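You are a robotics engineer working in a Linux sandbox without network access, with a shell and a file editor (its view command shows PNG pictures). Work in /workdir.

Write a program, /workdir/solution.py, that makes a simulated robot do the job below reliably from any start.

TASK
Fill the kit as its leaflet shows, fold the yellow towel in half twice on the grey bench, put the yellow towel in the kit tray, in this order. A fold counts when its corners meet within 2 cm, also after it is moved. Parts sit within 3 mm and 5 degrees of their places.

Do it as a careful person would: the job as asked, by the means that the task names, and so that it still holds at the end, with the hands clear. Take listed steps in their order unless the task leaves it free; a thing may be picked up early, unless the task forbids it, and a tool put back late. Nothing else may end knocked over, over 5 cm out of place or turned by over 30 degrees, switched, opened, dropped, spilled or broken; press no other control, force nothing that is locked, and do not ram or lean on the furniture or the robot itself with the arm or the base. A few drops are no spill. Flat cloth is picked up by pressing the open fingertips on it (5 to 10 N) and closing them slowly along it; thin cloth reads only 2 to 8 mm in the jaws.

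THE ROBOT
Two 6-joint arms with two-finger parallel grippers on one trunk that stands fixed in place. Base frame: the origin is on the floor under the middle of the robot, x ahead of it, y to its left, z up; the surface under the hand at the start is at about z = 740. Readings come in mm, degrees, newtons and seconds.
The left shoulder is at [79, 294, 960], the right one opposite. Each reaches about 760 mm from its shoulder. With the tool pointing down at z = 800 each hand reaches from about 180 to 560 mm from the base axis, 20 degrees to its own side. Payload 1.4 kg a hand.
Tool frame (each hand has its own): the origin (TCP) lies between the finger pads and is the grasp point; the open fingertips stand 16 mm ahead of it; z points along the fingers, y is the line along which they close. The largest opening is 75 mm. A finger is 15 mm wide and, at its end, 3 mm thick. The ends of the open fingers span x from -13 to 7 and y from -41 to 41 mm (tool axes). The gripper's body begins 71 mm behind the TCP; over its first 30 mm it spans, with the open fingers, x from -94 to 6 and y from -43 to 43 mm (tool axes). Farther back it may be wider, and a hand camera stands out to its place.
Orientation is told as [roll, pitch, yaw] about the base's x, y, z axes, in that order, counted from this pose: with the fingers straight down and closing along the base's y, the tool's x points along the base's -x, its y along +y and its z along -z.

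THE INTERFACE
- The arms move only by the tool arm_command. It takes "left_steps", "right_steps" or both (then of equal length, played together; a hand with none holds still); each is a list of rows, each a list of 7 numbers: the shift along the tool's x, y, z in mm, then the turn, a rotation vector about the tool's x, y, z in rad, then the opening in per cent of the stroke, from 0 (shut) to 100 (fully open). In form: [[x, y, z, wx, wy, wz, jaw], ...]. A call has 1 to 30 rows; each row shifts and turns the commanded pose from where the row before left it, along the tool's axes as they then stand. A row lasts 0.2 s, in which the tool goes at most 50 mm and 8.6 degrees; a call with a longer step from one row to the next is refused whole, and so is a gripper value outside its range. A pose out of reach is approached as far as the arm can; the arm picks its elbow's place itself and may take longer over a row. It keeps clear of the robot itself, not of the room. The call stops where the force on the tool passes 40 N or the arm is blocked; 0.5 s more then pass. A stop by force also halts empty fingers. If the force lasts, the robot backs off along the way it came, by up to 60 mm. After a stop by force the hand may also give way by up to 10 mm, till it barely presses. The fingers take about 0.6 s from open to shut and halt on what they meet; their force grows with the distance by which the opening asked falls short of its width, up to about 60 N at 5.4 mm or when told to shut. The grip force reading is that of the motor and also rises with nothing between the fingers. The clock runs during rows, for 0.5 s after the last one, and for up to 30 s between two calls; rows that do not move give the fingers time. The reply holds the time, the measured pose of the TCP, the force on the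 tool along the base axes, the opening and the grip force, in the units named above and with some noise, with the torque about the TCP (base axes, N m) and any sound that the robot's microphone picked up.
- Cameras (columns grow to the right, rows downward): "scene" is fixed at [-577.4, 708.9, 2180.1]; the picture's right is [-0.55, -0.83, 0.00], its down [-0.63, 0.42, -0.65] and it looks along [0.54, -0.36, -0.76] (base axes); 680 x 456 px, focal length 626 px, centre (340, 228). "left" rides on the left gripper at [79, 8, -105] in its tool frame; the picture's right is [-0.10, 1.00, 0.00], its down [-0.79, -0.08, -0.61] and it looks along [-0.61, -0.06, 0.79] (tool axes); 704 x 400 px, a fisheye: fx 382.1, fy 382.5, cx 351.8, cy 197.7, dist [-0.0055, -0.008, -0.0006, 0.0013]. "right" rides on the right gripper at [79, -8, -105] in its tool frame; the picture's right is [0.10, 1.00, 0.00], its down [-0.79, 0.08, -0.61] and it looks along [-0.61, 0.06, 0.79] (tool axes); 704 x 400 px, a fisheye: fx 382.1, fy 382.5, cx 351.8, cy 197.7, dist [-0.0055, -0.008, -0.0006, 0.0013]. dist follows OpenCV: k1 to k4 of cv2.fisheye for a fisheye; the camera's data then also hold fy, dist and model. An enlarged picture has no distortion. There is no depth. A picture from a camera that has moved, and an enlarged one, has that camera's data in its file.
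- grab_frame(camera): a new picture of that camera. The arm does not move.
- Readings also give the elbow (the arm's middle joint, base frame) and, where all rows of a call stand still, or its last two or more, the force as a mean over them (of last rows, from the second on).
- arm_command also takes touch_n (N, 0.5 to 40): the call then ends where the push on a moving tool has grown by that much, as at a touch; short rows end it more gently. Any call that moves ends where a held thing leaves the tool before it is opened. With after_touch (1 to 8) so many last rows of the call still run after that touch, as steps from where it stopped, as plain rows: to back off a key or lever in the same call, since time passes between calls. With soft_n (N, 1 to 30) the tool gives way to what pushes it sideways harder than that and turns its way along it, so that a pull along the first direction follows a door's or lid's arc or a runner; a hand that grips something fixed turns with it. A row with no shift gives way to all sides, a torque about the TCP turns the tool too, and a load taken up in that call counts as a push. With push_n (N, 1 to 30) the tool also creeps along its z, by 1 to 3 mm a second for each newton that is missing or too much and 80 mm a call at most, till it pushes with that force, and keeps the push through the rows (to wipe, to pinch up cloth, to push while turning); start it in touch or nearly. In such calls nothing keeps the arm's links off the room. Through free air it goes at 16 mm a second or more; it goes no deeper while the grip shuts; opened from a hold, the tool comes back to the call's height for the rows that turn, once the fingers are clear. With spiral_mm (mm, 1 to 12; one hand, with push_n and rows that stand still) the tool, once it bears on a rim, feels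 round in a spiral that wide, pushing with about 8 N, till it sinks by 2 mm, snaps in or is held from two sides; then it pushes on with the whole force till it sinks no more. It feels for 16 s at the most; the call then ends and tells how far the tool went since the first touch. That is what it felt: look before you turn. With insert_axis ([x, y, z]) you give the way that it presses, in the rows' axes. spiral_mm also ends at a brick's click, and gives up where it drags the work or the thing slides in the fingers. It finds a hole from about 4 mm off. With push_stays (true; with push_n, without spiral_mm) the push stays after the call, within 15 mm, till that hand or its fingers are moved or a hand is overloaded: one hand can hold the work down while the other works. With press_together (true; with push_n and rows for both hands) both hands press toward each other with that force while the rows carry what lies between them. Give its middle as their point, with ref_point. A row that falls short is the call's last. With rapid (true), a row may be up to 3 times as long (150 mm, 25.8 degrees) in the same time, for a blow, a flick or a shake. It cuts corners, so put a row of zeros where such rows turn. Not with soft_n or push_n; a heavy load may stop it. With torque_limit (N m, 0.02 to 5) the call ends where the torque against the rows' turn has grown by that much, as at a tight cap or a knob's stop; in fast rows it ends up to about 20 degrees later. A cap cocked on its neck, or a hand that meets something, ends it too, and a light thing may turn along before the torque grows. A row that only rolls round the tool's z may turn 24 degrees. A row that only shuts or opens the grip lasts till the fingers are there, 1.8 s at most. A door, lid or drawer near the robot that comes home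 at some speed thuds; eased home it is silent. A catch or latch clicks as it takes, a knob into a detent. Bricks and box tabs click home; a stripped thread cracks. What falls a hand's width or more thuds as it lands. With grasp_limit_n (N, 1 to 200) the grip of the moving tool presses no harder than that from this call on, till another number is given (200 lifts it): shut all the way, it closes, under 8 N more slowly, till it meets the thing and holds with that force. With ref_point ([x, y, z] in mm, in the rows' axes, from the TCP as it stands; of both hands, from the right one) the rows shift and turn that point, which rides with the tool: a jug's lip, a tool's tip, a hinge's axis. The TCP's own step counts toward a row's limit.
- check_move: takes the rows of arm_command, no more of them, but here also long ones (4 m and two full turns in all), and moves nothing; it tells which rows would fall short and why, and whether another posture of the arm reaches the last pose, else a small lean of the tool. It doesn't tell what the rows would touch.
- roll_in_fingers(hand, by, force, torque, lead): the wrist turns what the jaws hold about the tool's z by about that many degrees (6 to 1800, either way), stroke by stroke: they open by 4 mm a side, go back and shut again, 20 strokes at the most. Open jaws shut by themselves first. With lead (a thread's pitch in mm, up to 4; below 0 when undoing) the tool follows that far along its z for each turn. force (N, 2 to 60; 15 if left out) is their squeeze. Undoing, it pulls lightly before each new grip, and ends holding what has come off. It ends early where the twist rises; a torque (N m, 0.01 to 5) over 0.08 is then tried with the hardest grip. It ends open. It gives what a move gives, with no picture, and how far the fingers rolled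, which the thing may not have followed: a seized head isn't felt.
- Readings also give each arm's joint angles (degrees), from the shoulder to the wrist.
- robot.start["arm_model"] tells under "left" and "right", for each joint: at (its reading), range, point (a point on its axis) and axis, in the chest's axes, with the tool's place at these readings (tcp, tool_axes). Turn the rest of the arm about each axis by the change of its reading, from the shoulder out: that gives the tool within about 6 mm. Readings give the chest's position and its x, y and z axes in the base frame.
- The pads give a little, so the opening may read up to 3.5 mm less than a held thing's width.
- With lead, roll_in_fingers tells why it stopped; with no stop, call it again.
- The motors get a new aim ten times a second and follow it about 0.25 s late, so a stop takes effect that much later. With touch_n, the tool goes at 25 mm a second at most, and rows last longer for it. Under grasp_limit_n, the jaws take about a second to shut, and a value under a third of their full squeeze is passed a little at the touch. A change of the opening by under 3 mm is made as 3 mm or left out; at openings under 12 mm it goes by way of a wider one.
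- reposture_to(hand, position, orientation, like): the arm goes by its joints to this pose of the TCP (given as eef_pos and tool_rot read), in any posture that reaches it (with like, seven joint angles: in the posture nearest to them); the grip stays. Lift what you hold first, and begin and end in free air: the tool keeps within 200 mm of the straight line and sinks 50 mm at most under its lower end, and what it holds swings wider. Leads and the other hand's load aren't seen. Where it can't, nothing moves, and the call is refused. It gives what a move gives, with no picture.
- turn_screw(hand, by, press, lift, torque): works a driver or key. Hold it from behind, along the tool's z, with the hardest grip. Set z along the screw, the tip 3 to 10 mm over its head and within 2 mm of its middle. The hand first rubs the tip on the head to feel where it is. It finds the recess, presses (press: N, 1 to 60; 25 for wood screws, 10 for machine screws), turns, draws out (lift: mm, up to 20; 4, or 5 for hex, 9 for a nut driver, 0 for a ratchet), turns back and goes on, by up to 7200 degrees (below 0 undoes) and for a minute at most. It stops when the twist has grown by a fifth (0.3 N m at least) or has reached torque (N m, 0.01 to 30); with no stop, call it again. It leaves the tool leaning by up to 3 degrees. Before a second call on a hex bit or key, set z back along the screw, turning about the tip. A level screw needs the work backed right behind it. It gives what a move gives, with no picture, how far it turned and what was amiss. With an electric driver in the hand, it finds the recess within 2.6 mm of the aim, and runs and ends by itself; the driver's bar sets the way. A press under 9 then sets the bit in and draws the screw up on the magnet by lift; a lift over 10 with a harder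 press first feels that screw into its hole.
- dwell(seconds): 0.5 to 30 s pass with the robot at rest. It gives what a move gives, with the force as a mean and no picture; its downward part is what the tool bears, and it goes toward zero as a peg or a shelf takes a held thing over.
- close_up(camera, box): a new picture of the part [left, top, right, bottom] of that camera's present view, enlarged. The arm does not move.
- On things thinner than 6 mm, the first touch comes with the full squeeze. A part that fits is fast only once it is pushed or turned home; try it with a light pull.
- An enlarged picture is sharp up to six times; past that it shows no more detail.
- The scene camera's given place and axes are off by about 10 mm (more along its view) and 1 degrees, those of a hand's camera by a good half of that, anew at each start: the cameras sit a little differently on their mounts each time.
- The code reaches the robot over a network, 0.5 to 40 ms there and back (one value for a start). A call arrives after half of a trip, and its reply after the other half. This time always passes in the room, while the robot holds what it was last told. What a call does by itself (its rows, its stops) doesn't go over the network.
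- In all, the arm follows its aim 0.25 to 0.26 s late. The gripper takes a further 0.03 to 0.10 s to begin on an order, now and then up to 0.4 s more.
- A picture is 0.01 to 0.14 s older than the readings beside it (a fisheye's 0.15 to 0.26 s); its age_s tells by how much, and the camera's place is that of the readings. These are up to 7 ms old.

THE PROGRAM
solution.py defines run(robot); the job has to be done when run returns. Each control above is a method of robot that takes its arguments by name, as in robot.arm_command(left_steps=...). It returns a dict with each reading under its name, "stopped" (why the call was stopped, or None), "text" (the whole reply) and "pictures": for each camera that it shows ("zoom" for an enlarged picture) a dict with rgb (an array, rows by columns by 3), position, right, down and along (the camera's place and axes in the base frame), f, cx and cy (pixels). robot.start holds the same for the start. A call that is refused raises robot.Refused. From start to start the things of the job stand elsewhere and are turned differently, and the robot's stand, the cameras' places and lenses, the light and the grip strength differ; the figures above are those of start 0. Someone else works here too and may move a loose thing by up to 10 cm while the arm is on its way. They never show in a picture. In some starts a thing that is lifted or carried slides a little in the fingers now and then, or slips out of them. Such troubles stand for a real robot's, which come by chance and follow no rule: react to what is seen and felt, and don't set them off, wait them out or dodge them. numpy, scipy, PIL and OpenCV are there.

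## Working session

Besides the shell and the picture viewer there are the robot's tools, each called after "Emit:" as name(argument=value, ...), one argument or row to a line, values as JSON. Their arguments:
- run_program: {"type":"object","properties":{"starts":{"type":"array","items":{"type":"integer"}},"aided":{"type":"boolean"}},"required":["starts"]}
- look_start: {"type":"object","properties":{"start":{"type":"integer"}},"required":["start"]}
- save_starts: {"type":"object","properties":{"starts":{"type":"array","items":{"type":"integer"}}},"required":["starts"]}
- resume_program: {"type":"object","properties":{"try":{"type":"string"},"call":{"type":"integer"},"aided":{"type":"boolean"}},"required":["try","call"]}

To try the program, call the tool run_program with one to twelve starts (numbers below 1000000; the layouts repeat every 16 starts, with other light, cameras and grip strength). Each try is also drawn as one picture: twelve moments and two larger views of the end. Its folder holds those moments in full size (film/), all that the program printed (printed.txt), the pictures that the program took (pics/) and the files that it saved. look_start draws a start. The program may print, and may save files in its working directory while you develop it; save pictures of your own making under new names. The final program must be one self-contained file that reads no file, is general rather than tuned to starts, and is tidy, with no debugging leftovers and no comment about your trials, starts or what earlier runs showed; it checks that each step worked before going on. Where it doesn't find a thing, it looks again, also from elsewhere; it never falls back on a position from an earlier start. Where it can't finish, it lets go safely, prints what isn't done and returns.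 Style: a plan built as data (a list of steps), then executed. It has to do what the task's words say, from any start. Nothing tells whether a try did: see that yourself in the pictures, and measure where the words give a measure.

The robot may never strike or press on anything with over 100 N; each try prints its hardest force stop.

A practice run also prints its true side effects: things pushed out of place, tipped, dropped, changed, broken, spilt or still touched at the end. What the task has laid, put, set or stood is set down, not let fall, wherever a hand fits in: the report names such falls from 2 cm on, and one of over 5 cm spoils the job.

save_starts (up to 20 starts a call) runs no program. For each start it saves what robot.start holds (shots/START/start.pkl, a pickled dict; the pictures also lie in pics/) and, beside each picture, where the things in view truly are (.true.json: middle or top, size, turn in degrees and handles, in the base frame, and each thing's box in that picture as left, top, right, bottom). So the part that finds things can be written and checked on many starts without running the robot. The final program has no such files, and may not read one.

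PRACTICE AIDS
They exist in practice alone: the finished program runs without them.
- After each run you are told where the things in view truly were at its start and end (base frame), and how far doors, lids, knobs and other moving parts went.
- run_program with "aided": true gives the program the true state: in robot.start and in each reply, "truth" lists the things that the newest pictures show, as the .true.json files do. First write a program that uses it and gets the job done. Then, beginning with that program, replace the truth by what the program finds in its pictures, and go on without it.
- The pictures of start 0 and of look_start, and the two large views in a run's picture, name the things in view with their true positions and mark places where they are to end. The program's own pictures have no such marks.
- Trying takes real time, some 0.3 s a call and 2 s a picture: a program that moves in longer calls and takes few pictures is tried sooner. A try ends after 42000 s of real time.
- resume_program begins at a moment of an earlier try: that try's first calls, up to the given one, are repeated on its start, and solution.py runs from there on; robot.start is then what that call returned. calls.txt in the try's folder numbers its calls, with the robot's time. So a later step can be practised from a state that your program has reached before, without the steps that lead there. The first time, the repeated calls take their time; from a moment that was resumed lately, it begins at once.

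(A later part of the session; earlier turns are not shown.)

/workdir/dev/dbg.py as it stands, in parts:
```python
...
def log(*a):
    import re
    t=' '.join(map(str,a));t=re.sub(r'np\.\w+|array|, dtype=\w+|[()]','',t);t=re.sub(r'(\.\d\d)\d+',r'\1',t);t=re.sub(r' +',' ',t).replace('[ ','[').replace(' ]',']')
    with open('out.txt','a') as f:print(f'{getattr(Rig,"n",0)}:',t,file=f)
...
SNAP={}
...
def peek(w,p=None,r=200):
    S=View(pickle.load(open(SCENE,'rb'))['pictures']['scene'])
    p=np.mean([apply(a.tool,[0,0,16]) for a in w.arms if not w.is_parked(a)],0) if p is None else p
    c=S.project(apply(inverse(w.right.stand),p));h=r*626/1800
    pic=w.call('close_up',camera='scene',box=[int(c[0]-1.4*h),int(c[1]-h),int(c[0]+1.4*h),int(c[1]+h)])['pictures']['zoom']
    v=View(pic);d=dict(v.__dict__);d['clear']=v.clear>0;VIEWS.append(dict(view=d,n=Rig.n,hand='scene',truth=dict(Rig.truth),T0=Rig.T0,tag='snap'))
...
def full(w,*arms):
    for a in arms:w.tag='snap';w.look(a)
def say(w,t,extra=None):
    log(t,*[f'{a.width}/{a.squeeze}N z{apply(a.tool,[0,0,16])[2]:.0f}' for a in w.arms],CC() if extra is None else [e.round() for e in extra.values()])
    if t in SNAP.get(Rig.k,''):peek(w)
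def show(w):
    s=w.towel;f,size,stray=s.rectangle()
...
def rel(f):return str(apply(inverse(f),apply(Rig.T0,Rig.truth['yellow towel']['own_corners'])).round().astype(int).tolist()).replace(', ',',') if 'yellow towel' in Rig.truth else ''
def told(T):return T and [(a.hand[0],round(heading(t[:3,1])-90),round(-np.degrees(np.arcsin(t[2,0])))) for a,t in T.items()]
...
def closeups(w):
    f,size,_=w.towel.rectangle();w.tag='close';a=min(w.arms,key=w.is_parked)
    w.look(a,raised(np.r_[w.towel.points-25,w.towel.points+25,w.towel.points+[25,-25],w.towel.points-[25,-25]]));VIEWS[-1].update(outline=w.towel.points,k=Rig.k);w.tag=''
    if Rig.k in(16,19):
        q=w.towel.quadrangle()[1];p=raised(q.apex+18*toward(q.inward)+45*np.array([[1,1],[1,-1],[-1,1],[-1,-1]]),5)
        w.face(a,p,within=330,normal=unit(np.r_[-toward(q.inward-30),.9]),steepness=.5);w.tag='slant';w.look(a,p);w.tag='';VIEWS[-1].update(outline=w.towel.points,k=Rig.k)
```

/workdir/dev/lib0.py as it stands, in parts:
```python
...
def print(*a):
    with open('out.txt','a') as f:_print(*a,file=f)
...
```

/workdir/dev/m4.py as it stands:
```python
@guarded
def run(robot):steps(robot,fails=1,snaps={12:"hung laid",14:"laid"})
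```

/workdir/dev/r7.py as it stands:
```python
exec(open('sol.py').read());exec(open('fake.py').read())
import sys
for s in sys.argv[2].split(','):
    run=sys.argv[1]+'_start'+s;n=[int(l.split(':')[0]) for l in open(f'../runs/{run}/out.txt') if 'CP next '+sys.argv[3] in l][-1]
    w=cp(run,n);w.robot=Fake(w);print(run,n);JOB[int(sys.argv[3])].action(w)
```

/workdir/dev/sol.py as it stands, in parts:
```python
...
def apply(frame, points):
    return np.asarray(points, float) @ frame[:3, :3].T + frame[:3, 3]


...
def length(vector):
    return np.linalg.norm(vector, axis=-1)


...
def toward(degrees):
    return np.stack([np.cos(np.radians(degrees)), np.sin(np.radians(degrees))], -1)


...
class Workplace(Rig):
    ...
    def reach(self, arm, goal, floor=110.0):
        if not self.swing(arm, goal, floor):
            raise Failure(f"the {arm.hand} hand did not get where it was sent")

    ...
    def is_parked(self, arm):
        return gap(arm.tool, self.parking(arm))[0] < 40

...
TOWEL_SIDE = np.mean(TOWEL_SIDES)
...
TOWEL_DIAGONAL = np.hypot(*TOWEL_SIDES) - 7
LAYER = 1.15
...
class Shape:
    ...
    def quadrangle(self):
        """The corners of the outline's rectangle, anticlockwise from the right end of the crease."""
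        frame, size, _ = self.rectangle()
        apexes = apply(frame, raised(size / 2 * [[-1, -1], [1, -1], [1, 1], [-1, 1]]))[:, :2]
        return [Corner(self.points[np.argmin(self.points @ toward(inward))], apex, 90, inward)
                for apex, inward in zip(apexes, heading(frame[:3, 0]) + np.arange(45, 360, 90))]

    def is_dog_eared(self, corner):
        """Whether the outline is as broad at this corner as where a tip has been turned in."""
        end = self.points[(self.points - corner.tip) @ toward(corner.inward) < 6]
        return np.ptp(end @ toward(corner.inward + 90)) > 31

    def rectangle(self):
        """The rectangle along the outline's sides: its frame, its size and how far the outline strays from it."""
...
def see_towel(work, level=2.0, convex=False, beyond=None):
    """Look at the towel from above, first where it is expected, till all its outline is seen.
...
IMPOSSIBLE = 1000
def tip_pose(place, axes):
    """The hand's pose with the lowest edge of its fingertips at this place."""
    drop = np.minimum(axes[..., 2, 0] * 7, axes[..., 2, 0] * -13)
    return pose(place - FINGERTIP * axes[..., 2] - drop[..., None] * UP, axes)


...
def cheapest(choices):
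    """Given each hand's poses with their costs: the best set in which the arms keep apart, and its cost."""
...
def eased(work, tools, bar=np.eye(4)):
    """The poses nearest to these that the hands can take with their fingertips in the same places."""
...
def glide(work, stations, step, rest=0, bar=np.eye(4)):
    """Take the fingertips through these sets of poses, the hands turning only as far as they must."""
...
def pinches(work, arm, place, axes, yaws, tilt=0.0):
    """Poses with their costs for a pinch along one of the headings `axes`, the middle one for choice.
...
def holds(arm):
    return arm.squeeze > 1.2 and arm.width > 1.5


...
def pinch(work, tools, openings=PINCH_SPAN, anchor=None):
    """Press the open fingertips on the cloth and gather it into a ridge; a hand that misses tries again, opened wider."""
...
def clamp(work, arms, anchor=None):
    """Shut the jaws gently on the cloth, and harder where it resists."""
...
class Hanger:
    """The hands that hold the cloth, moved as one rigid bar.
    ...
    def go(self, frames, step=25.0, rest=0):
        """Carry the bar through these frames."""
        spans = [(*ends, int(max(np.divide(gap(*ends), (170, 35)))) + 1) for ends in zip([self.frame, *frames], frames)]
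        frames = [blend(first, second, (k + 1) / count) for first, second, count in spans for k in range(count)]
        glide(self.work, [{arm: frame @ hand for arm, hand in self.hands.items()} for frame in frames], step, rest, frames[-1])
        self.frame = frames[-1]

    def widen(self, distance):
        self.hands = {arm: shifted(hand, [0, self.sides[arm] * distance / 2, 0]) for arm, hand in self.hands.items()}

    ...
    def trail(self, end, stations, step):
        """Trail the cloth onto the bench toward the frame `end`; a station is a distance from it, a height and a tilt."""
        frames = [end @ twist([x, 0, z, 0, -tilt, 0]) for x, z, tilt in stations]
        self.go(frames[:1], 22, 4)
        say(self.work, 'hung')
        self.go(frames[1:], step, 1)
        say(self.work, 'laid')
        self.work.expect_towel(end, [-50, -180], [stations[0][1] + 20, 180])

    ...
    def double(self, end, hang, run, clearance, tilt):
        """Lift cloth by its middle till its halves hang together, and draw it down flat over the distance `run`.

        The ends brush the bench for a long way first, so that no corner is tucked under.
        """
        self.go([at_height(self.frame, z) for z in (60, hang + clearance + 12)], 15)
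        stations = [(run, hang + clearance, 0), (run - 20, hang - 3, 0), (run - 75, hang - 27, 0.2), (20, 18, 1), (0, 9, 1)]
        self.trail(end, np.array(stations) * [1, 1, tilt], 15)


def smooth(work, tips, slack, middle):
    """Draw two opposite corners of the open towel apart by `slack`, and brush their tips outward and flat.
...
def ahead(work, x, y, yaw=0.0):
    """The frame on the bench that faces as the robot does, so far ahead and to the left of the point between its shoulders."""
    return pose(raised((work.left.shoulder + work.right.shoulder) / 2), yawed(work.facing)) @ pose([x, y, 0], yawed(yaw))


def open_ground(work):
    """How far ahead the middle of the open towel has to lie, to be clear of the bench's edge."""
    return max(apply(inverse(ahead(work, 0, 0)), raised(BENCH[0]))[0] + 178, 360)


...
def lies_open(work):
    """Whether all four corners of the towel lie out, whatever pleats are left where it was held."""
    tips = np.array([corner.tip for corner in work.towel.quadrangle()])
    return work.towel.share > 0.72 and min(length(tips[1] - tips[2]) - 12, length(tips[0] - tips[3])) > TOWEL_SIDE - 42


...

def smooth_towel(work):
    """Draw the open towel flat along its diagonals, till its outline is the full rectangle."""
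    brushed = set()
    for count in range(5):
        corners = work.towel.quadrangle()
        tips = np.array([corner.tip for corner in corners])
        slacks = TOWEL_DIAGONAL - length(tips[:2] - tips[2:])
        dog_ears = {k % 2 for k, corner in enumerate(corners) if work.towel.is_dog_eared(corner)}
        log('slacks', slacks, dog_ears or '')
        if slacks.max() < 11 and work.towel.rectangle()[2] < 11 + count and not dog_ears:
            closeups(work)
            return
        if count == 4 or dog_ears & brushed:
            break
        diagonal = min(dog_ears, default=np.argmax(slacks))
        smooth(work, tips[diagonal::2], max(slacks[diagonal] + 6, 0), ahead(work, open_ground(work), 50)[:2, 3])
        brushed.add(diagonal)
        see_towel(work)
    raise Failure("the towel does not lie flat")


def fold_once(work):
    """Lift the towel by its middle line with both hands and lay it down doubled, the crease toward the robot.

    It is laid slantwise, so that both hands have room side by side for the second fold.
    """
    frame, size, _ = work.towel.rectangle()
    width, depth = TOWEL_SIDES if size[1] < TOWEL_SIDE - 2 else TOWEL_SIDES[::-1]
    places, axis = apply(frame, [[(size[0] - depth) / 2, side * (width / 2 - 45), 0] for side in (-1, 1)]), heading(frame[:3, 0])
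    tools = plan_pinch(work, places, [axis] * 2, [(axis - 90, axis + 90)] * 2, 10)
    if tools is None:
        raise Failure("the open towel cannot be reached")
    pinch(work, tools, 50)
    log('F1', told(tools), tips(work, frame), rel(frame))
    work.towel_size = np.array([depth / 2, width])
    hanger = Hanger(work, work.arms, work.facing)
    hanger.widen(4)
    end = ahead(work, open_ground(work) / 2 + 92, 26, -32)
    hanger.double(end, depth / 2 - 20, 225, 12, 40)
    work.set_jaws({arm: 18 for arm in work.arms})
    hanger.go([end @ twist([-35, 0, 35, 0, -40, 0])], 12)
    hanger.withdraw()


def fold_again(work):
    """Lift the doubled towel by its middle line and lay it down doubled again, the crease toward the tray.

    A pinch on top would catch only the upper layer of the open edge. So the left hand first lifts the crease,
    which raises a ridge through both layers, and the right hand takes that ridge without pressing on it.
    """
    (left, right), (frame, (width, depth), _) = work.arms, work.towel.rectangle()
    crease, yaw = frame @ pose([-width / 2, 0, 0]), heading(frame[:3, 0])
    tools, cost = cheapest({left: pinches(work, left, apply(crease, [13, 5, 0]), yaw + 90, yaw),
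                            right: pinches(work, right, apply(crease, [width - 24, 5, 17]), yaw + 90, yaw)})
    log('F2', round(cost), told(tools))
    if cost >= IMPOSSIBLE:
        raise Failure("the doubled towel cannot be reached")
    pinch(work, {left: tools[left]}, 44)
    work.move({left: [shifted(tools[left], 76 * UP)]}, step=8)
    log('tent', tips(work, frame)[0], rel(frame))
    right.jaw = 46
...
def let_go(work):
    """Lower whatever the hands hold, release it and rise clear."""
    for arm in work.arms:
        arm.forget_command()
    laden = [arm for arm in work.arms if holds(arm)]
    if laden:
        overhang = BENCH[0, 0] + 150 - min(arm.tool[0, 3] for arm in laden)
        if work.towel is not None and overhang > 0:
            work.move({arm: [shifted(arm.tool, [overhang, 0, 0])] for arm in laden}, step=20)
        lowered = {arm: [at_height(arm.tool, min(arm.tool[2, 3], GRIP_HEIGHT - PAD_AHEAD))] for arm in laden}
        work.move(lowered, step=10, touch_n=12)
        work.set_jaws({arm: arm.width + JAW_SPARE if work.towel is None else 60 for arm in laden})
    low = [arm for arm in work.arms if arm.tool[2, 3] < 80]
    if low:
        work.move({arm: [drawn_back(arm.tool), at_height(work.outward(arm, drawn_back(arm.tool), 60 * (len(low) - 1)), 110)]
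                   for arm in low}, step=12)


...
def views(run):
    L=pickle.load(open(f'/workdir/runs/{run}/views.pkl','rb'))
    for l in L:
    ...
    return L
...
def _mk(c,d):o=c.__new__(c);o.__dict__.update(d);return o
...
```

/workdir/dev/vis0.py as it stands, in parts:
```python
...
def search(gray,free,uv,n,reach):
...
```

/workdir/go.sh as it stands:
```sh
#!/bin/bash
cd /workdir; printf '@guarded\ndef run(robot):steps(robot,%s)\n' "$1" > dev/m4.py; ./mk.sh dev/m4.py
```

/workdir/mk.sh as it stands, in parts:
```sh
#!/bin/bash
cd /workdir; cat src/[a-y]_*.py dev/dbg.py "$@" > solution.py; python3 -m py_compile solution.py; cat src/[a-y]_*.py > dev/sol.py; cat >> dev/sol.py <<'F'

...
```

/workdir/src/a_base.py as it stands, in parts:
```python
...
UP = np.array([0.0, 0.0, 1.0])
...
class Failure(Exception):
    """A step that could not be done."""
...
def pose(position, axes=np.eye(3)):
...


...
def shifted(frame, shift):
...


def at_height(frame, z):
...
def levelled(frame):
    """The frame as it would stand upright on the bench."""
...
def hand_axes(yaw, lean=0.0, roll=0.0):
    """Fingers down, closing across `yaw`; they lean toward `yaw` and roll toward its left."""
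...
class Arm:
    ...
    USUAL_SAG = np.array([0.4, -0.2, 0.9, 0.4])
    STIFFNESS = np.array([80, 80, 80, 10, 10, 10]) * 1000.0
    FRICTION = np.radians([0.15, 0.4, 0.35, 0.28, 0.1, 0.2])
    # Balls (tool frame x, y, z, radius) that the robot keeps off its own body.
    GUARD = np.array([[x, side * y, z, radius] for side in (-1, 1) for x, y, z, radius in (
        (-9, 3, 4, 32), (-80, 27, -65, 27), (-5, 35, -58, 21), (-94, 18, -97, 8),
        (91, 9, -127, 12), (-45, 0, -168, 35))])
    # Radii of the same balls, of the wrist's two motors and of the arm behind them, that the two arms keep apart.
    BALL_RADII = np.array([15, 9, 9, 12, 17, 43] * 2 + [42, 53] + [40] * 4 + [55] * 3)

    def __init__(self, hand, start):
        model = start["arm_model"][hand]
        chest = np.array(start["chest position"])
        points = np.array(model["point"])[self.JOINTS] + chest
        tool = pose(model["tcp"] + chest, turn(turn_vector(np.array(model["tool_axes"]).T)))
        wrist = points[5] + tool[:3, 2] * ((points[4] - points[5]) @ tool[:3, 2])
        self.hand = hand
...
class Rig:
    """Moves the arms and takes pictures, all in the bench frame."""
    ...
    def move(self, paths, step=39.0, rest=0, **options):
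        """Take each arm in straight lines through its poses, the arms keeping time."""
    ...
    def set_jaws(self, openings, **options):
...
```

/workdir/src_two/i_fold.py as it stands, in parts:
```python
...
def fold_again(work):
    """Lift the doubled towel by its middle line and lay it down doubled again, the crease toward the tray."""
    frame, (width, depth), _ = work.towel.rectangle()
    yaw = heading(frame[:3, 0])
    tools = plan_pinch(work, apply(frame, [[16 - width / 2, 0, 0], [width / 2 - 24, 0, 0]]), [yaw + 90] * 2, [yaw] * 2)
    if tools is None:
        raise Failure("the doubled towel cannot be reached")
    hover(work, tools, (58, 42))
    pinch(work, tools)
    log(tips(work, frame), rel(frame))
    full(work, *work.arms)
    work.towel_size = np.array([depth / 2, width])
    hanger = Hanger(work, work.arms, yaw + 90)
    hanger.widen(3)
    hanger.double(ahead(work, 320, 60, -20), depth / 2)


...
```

```bash
cd /workdir/dev && cat > u7.py <<'EOF'
exec(open('sol.py').read())
import os,sys
for r in sorted(os.listdir('../runs')):
    if not re.search(sys.argv[1],r):continue
    L=open(f'../runs/{r}/out.txt').read().split('\n');o=[]
    K=[(int(l.split(':')[0]),int(l.split()[3])) for l in L if 'CP next' in l]
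    H={int(l.split(':')[0]):int(re.search(r'\] (-?\d+) \[',l)[1]) for l in L if ' shape ' in l}
    for v in views(r):
        if 'shape' not in v:continue
        k=[k for n,k in K if n<v['n']][-1]
        s=_mk(Shape,dict(points=v['shape'],trailing=H[v['n']],free=np.ones(len(v['shape']),bool)));s.share=cv2.contourArea(np.float32(s.points))/325**2
        if s.share<.72 or k>11:continue
        C=apply(v['T0'],v['truth']['yellow towel']['own_corners']);t=''
        for q in s.quadrangle():
            j=np.argmin(length(C[:,:2]-q.tip));d=(C[j,:2]-q.tip)@toward(q.inward)
            t+=('.' if d<=4 else ('u' if C[j,2]<2.5 else 'o')+'%d:%d'%(j,d))+('!' if s.is_dog_eared(q) else '')+','*int(d>4)
        o.append(('| H' if k==10 else 'S')+t)
    print(r[9:],*o)
EOF
python3 u7.py ^147
```

```text
0 | H..u3:22!,u2:20, S..u3:24!,u2:15, | H..u3:25!,u2:17, | H....! S....! | H.... | H.... S.... S.... S.... S.... | H.... | H.... S....
1 | H.!... S.!... | H.!... | H....! S.... S.... S....
10 | Hu1:32,.u3:13!,.! | Hu3:11!,..o0:18!, Su3:11!,... | Hu3:11!,... | H.... S.... S....
11 | H...o2:10!, S.... S.... S.... S....
12 | H.u0:9,.. S.u0:8,.. S.u0:13,.. S.u0:10,.. S.u0:15,..
13 | H.... | H.... S....
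14 | Ho2:8,u1:35,.. S.u1:36!,.. S.u1:35,.. S.u1:29,.. S.u1:36!,.. | H.u1:33,.. | H.... S.... S....
15 | Hu3:13,... Su3:16,... Su3:10!,... | Hu3:11!,... | H..u3:12!,. S..u3:12!,. | H..u3:10!,. | H..u3:10!,. S..u3:11!,. | H..u3:11!,. | Hu3:14!,...! Su3:14!,... | Hu3:14!,... | H..u3:12!,. S..u3:12!,. | H.o0:4,u3:12!,. | Hu3:9!,... Su3:11!,...! | Hu3:13!,... | H.... S.... S....
3 | H.... S.... S....
4 | H...u1:14, S...u1:4!, | H...u1:5!, | H.... S.... S....
6 | H.... S.... S....
7 | H...u0:38!, S...u0:38!, | H...u0:37, | H.... S.o0:4,..
```

```bash
cd /workdir && ./ed <<'EOF'
a=F('a');a.rep('[42, 53]','[55, 53]')
i=F('i')
i.sub('def smooth_towel','def fold_once','''def smooth_towel(work):
    """Draw the open towel flat along its diagonals, till its outline is the full rectangle.

    A corner that stays turned in lies under the cloth, where no stroke reaches it.
    """
    strokes = np.zeros(2)
    while True:
        corners = work.towel.quadrangle()
        tips = np.array([corner.tip for corner in corners])
        slacks = TOWEL_DIAGONAL - length(tips[:2] - tips[2:])
        dog_ears = np.reshape([work.towel.is_dog_eared(corner) for corner in corners], (2, 2)).any(0)
        log('slacks', slacks, dog_ears * 1)
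        if slacks.max() < 11 and work.towel.rectangle()[2] < 12 and not dog_ears.any():
            closeups(work)
            return
        if strokes.sum() == 4 or (dog_ears * strokes > (slacks > 20)).any():
            raise Failure("the towel does not lie flat")
        diagonal = np.argmax(slacks + 15 * dog_ears - 5 * strokes)
        smooth(work, tips[diagonal::2], max(slacks[diagonal] + 6, 0), ahead(work, open_ground(work), 50)[:2, 3])
        strokes[diagonal] += 1
        see_towel(work)


''')
i.rep('''    tips = np.array([corner.tip for corner in work.towel.quadrangle()])
    return work.towel.share > 0.72 and min(length(tips[1] - tips[2]) - 12, length(tips[0] - tips[3])) > TOWEL_SIDE - 42''',
'''    first, *trailed, last = work.towel.quadrangle()
    breadth = min(length(trailed[0].tip - trailed[1].tip) - 12, length(first.tip - last.tip))
    return work.towel.share > 0.72 and breadth > TOWEL_SIDE - 42 and not any(map(work.towel.is_dog_eared, trailed))''')
i.rep('(width / 2 - 45)','(width / 2 - 36)')
i.rep('''    work.towel_size = np.array([depth / 2, width])
    hanger = Hanger(work, work.arms, work.facing)
    hanger.widen(4)''','''    full(work, *work.arms)
    work.towel_size = np.array([depth / 2, width])
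    hanger = Hanger(work, work.arms, work.facing)
    hanger.widen(8)''')
i.sub('''    tools, cost = cheapest({left: pinches(work, left, apply(crease''','''    work.towel_size = np.array([depth / 2, width])
    hanger = Hanger(work, work.arms, yaw + 90)''','''    tools, cost = cheapest({left: pinches(work, left, apply(crease, [19, 5, 0]), yaw + 90, yaw),
                            right: pinches(work, right, apply(crease, [width - 29, 5, 15]), yaw + 90, yaw)})
    log('F2', round(cost), told(tools))
    if cost >= IMPOSSIBLE:
        raise Failure("the doubled towel cannot be reached")
    pinch(work, {left: tip_pose(apply(crease, [16, 5, 0]), hand_axes(yaw, 18))}, 54)
    work.move({left: [shifted(tools[left], 66 * UP)]}, step=8)
    log('tent', tips(work, frame)[0], rel(frame))
    right.jaw = 46
    high, *low = ({right: shifted(tools[right], z * UP + x * crease[:3, 0])} for x, z in ((70, 85), (20, 50), (0, 0)))
    work.reach(right, eased(work, high)[right], 120)
    glide(work, low, 12, 1)
    full(work, right)
    clamp(work, [right])
    if right.width < 3.4 * LAYER:
        full(work, right)
        work.set_jaws({right: 54})
        work.move({left: [shifted(tools[left], 46 * UP)], right: [shifted(tools[right], -10 * UP)]}, 6, 1)
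        clamp(work, [right])
    log('ridge', right.width, tips(work, frame), rel(frame))
    full(work, right)
    if not holds(left) or right.width < 3.4 * LAYER:
        raise Failure("the fingers did not catch the cloth")
''')
h=F('h')
h.rep('''        self.go([at_height(self.frame, z) for z in (60, hang + clearance + 12)], 15)
''','''        self.go([at_height(self.frame, z) for z in (60, hang + 35)], 15)
        log('lifted', tips(self.work, levelled(self.frame)), rel(levelled(self.frame)))
        self.go([end @ pose([run, 0, hang + 30])], 22)
''')
h.rep('''        say(self.work, 'hung')
''','''        log('bar', tips(self.work, levelled(self.frame)), rel(levelled(self.frame)))
        say(self.work, 'hung')
''')
j=F('j')
j.rep('''            work.move({arm: [shifted(arm.tool, [overhang, 0, 0])] for arm in laden}, step=20)''','''            busy = [arm for arm in work.arms if not work.is_parked(arm)]
            work.move({arm: [shifted(arm.tool, [overhang, 0, 10])] for arm in busy or laden}, step=20)''')
d=F('dev/dbg.py')
d.rep("    if t in SNAP.get(Rig.k,''):peek(w)","    if t in SNAP.get(Rig.k,''):peek(w)\n    if t.upper() in SNAP.get(Rig.k,''):full(w,*w.arms)")
EOF
./go.sh 'fails=1,snaps={12:"HUNG",14:"laid"}'; cd dev; python3 r7.py 147 0,6,7,11,13,14,15 14 | grep -E "^F2"; python3 r7.py 147 7,3 12 | grep -A5 ^F1| cut -c1-130; python3 r7.py 147 7 14 | cut -c1-130
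```

```text
F2 72 [('l', -32, 45), ('r', -32, -12)]
F2 74 [('l', -32, 45), ('r', -32, -15)]
F2 83 [('l', -34, 42), ('r', -34, -15)]
F2 82 [('l', -32, 45), ('r', -32, -12)]
F2 68 [('l', -33, 42), ('r', -33, -12)]
F2 70 [('l', -31, 42), ('r', -31, -12)]
F2 72 [('l', -38, 45), ('r', -38, -12)]
F1 [('r', -78, 0), ('l', -78, 0)] ['', ''] 
14 apart 38 | [-50 180 177] (-78, 0) sl 13 rm 7 | [  7 -84 177] (-78, 0) sl 17 rm 6
lifted ['', ''] 
12 apart 56 | [132  16 166] (-123, 0) sl 10 rm 8 | [ -17 -211  169] (-106, -9) sl 8 rm 6
5 apart 92 | [130  17 152] (-123, 0) sl 16 rm 10 | [ -16 -210  145] (-106, -9) sl 8 rm 6
bar ['', ''] 
--
F1 [('r', 83, 0), ('l', 83, -3)] ['', ''] 
14 apart 44 | [ 64 322 177] (83, -3) sl 23 rm 7 | [ 29  52 176] (83, 0) sl 9 rm 6
lifted ['', ''] 
10 apart 48 | [213 176 166] (58, -3) sl 26 rm 10 | [ 68 -54 166] (58, -1) sl 10 rm 8
5 apart 81 | [210 177 144] (58, -3) sl 31 rm 10 | [ 67 -54 145] (58, -1) sl 14 rm 10
bar ['', ''] 
147_start7 316
F2 83 [('l', -34, 42), ('r', -34, -15)]
26 apart 70 | [-135   33   83] (-34, 18) sl 32 rm 10 | [-304 -573  207] (-66, 1) sl 16 rm 10
3 apart 355 | [-135   32   53] (-34, 18) sl 59 rm 10 | [-304 -573  207] (-66, 1) sl 16 rm 10
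4 apart 360 | [-136   33   10] (-34, 18) sl 65 rm 10 | [-304 -573  207] (-66, 1) sl 16 rm 10
2 apart 368 | [-136   33   -1] (-34, 18) sl 67 rm 7 | [-304 -573  207] (-66, 1) sl 16 rm 10
7 apart 370 | [-136   33   -1] (-34, 18) sl 67 rm 7 | [-304 -573  207] (-66, 1) sl 16 rm 10
14 apart 370 | [-136   33   -1] (-34, 18) sl 67 rm 7 | [-304 -573  207] (-66, 1) sl 16 rm 10
pinch ('l', 4)
11 apart 351 | [-131   30   72] (-34, 42) sl 42 rm 7 | [-304 -573  207] (-66, 1) sl 16 rm 10
tent  
23 apart 64 | [-131   30   72] (-34, 42) sl 42 rm 10 | [ 14 -68  99] (-33, -2) sl 16 rm 10
11 apart 27 | [-131   30   72] (-34, 42) sl 42 rm 10 | [-44 -29  17] (-34, -15) sl 12 rm 10
12 apart 27 | [-131   30   72] (-34, 42) sl 42 rm 10 | [-44 -29  17] (-34, -15) sl 12 rm 10
pinch ('r', 4)
ridge 4 ['', ''] 
11 apart 33 | [-131   30  174] (-34, 43) sl 40 rm 10 | [-42 -30 172] (-34, -15) sl 6 rm 4
lifted ['', ''] 
8 apart 39 | [ 19 105 163] (-49, 42) sl 54 rm 10 | [ 92  22 164] (-49, -12) sl 20 rm 10
5 apart 63 | [ 17 105 140] (-49, 42) sl 67 rm 10 | [ 89  22 140] (-50, -12) sl 24 rm 10
bar ['', ''] 
-- hung
25 apart 36 | [-151  -43   10] (-49, 38) sl 49 rm 7 | [ -80 -125    7] (-49, -15) sl 17 rm 8
-- laid
```

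```bash
cd /workdir && ls && wc -l src/*.py && cat go.sh && ls runs | tail -20
```

```text
__pycache__
dev
ed
fl.sh
go.sh
l1.sh
lg.sh
mk.sh
pics
rn.sh
runs
rv.sh
shots
sm.py
solution.py
src
src_bite
src_c15
src_c16
src_c17
src_c19
src_face
src_hem
src_mid
src_pull
src_ridge
src_two
start0
vt.sh
   496 src/a_base.py
   158 src/b_tray.py
   216 src/c_cell.py
   281 src/d_parts.py
    81 src/e_leaflet.py
   301 src/f_kit.py
   177 src/g_towel.py
   290 src/h_cloth.py
   281 src/i_fold.py
    89 src/j_plan.py
  2370 total
#!/bin/bash
cd /workdir; printf '@guarded\ndef run(robot):steps(robot,%s)\n' "$1" > dev/m4.py; ./mk.sh dev/m4.py
146_start13
146_start14
146_start15
146_start3
146_start4
146_start6
146_start7
147_start0
147_start1
147_start10
147_start11
147_start12
147_start13
147_start14
147_start15
147_start3
147_start4
147_start6
147_start7
148_start11
```

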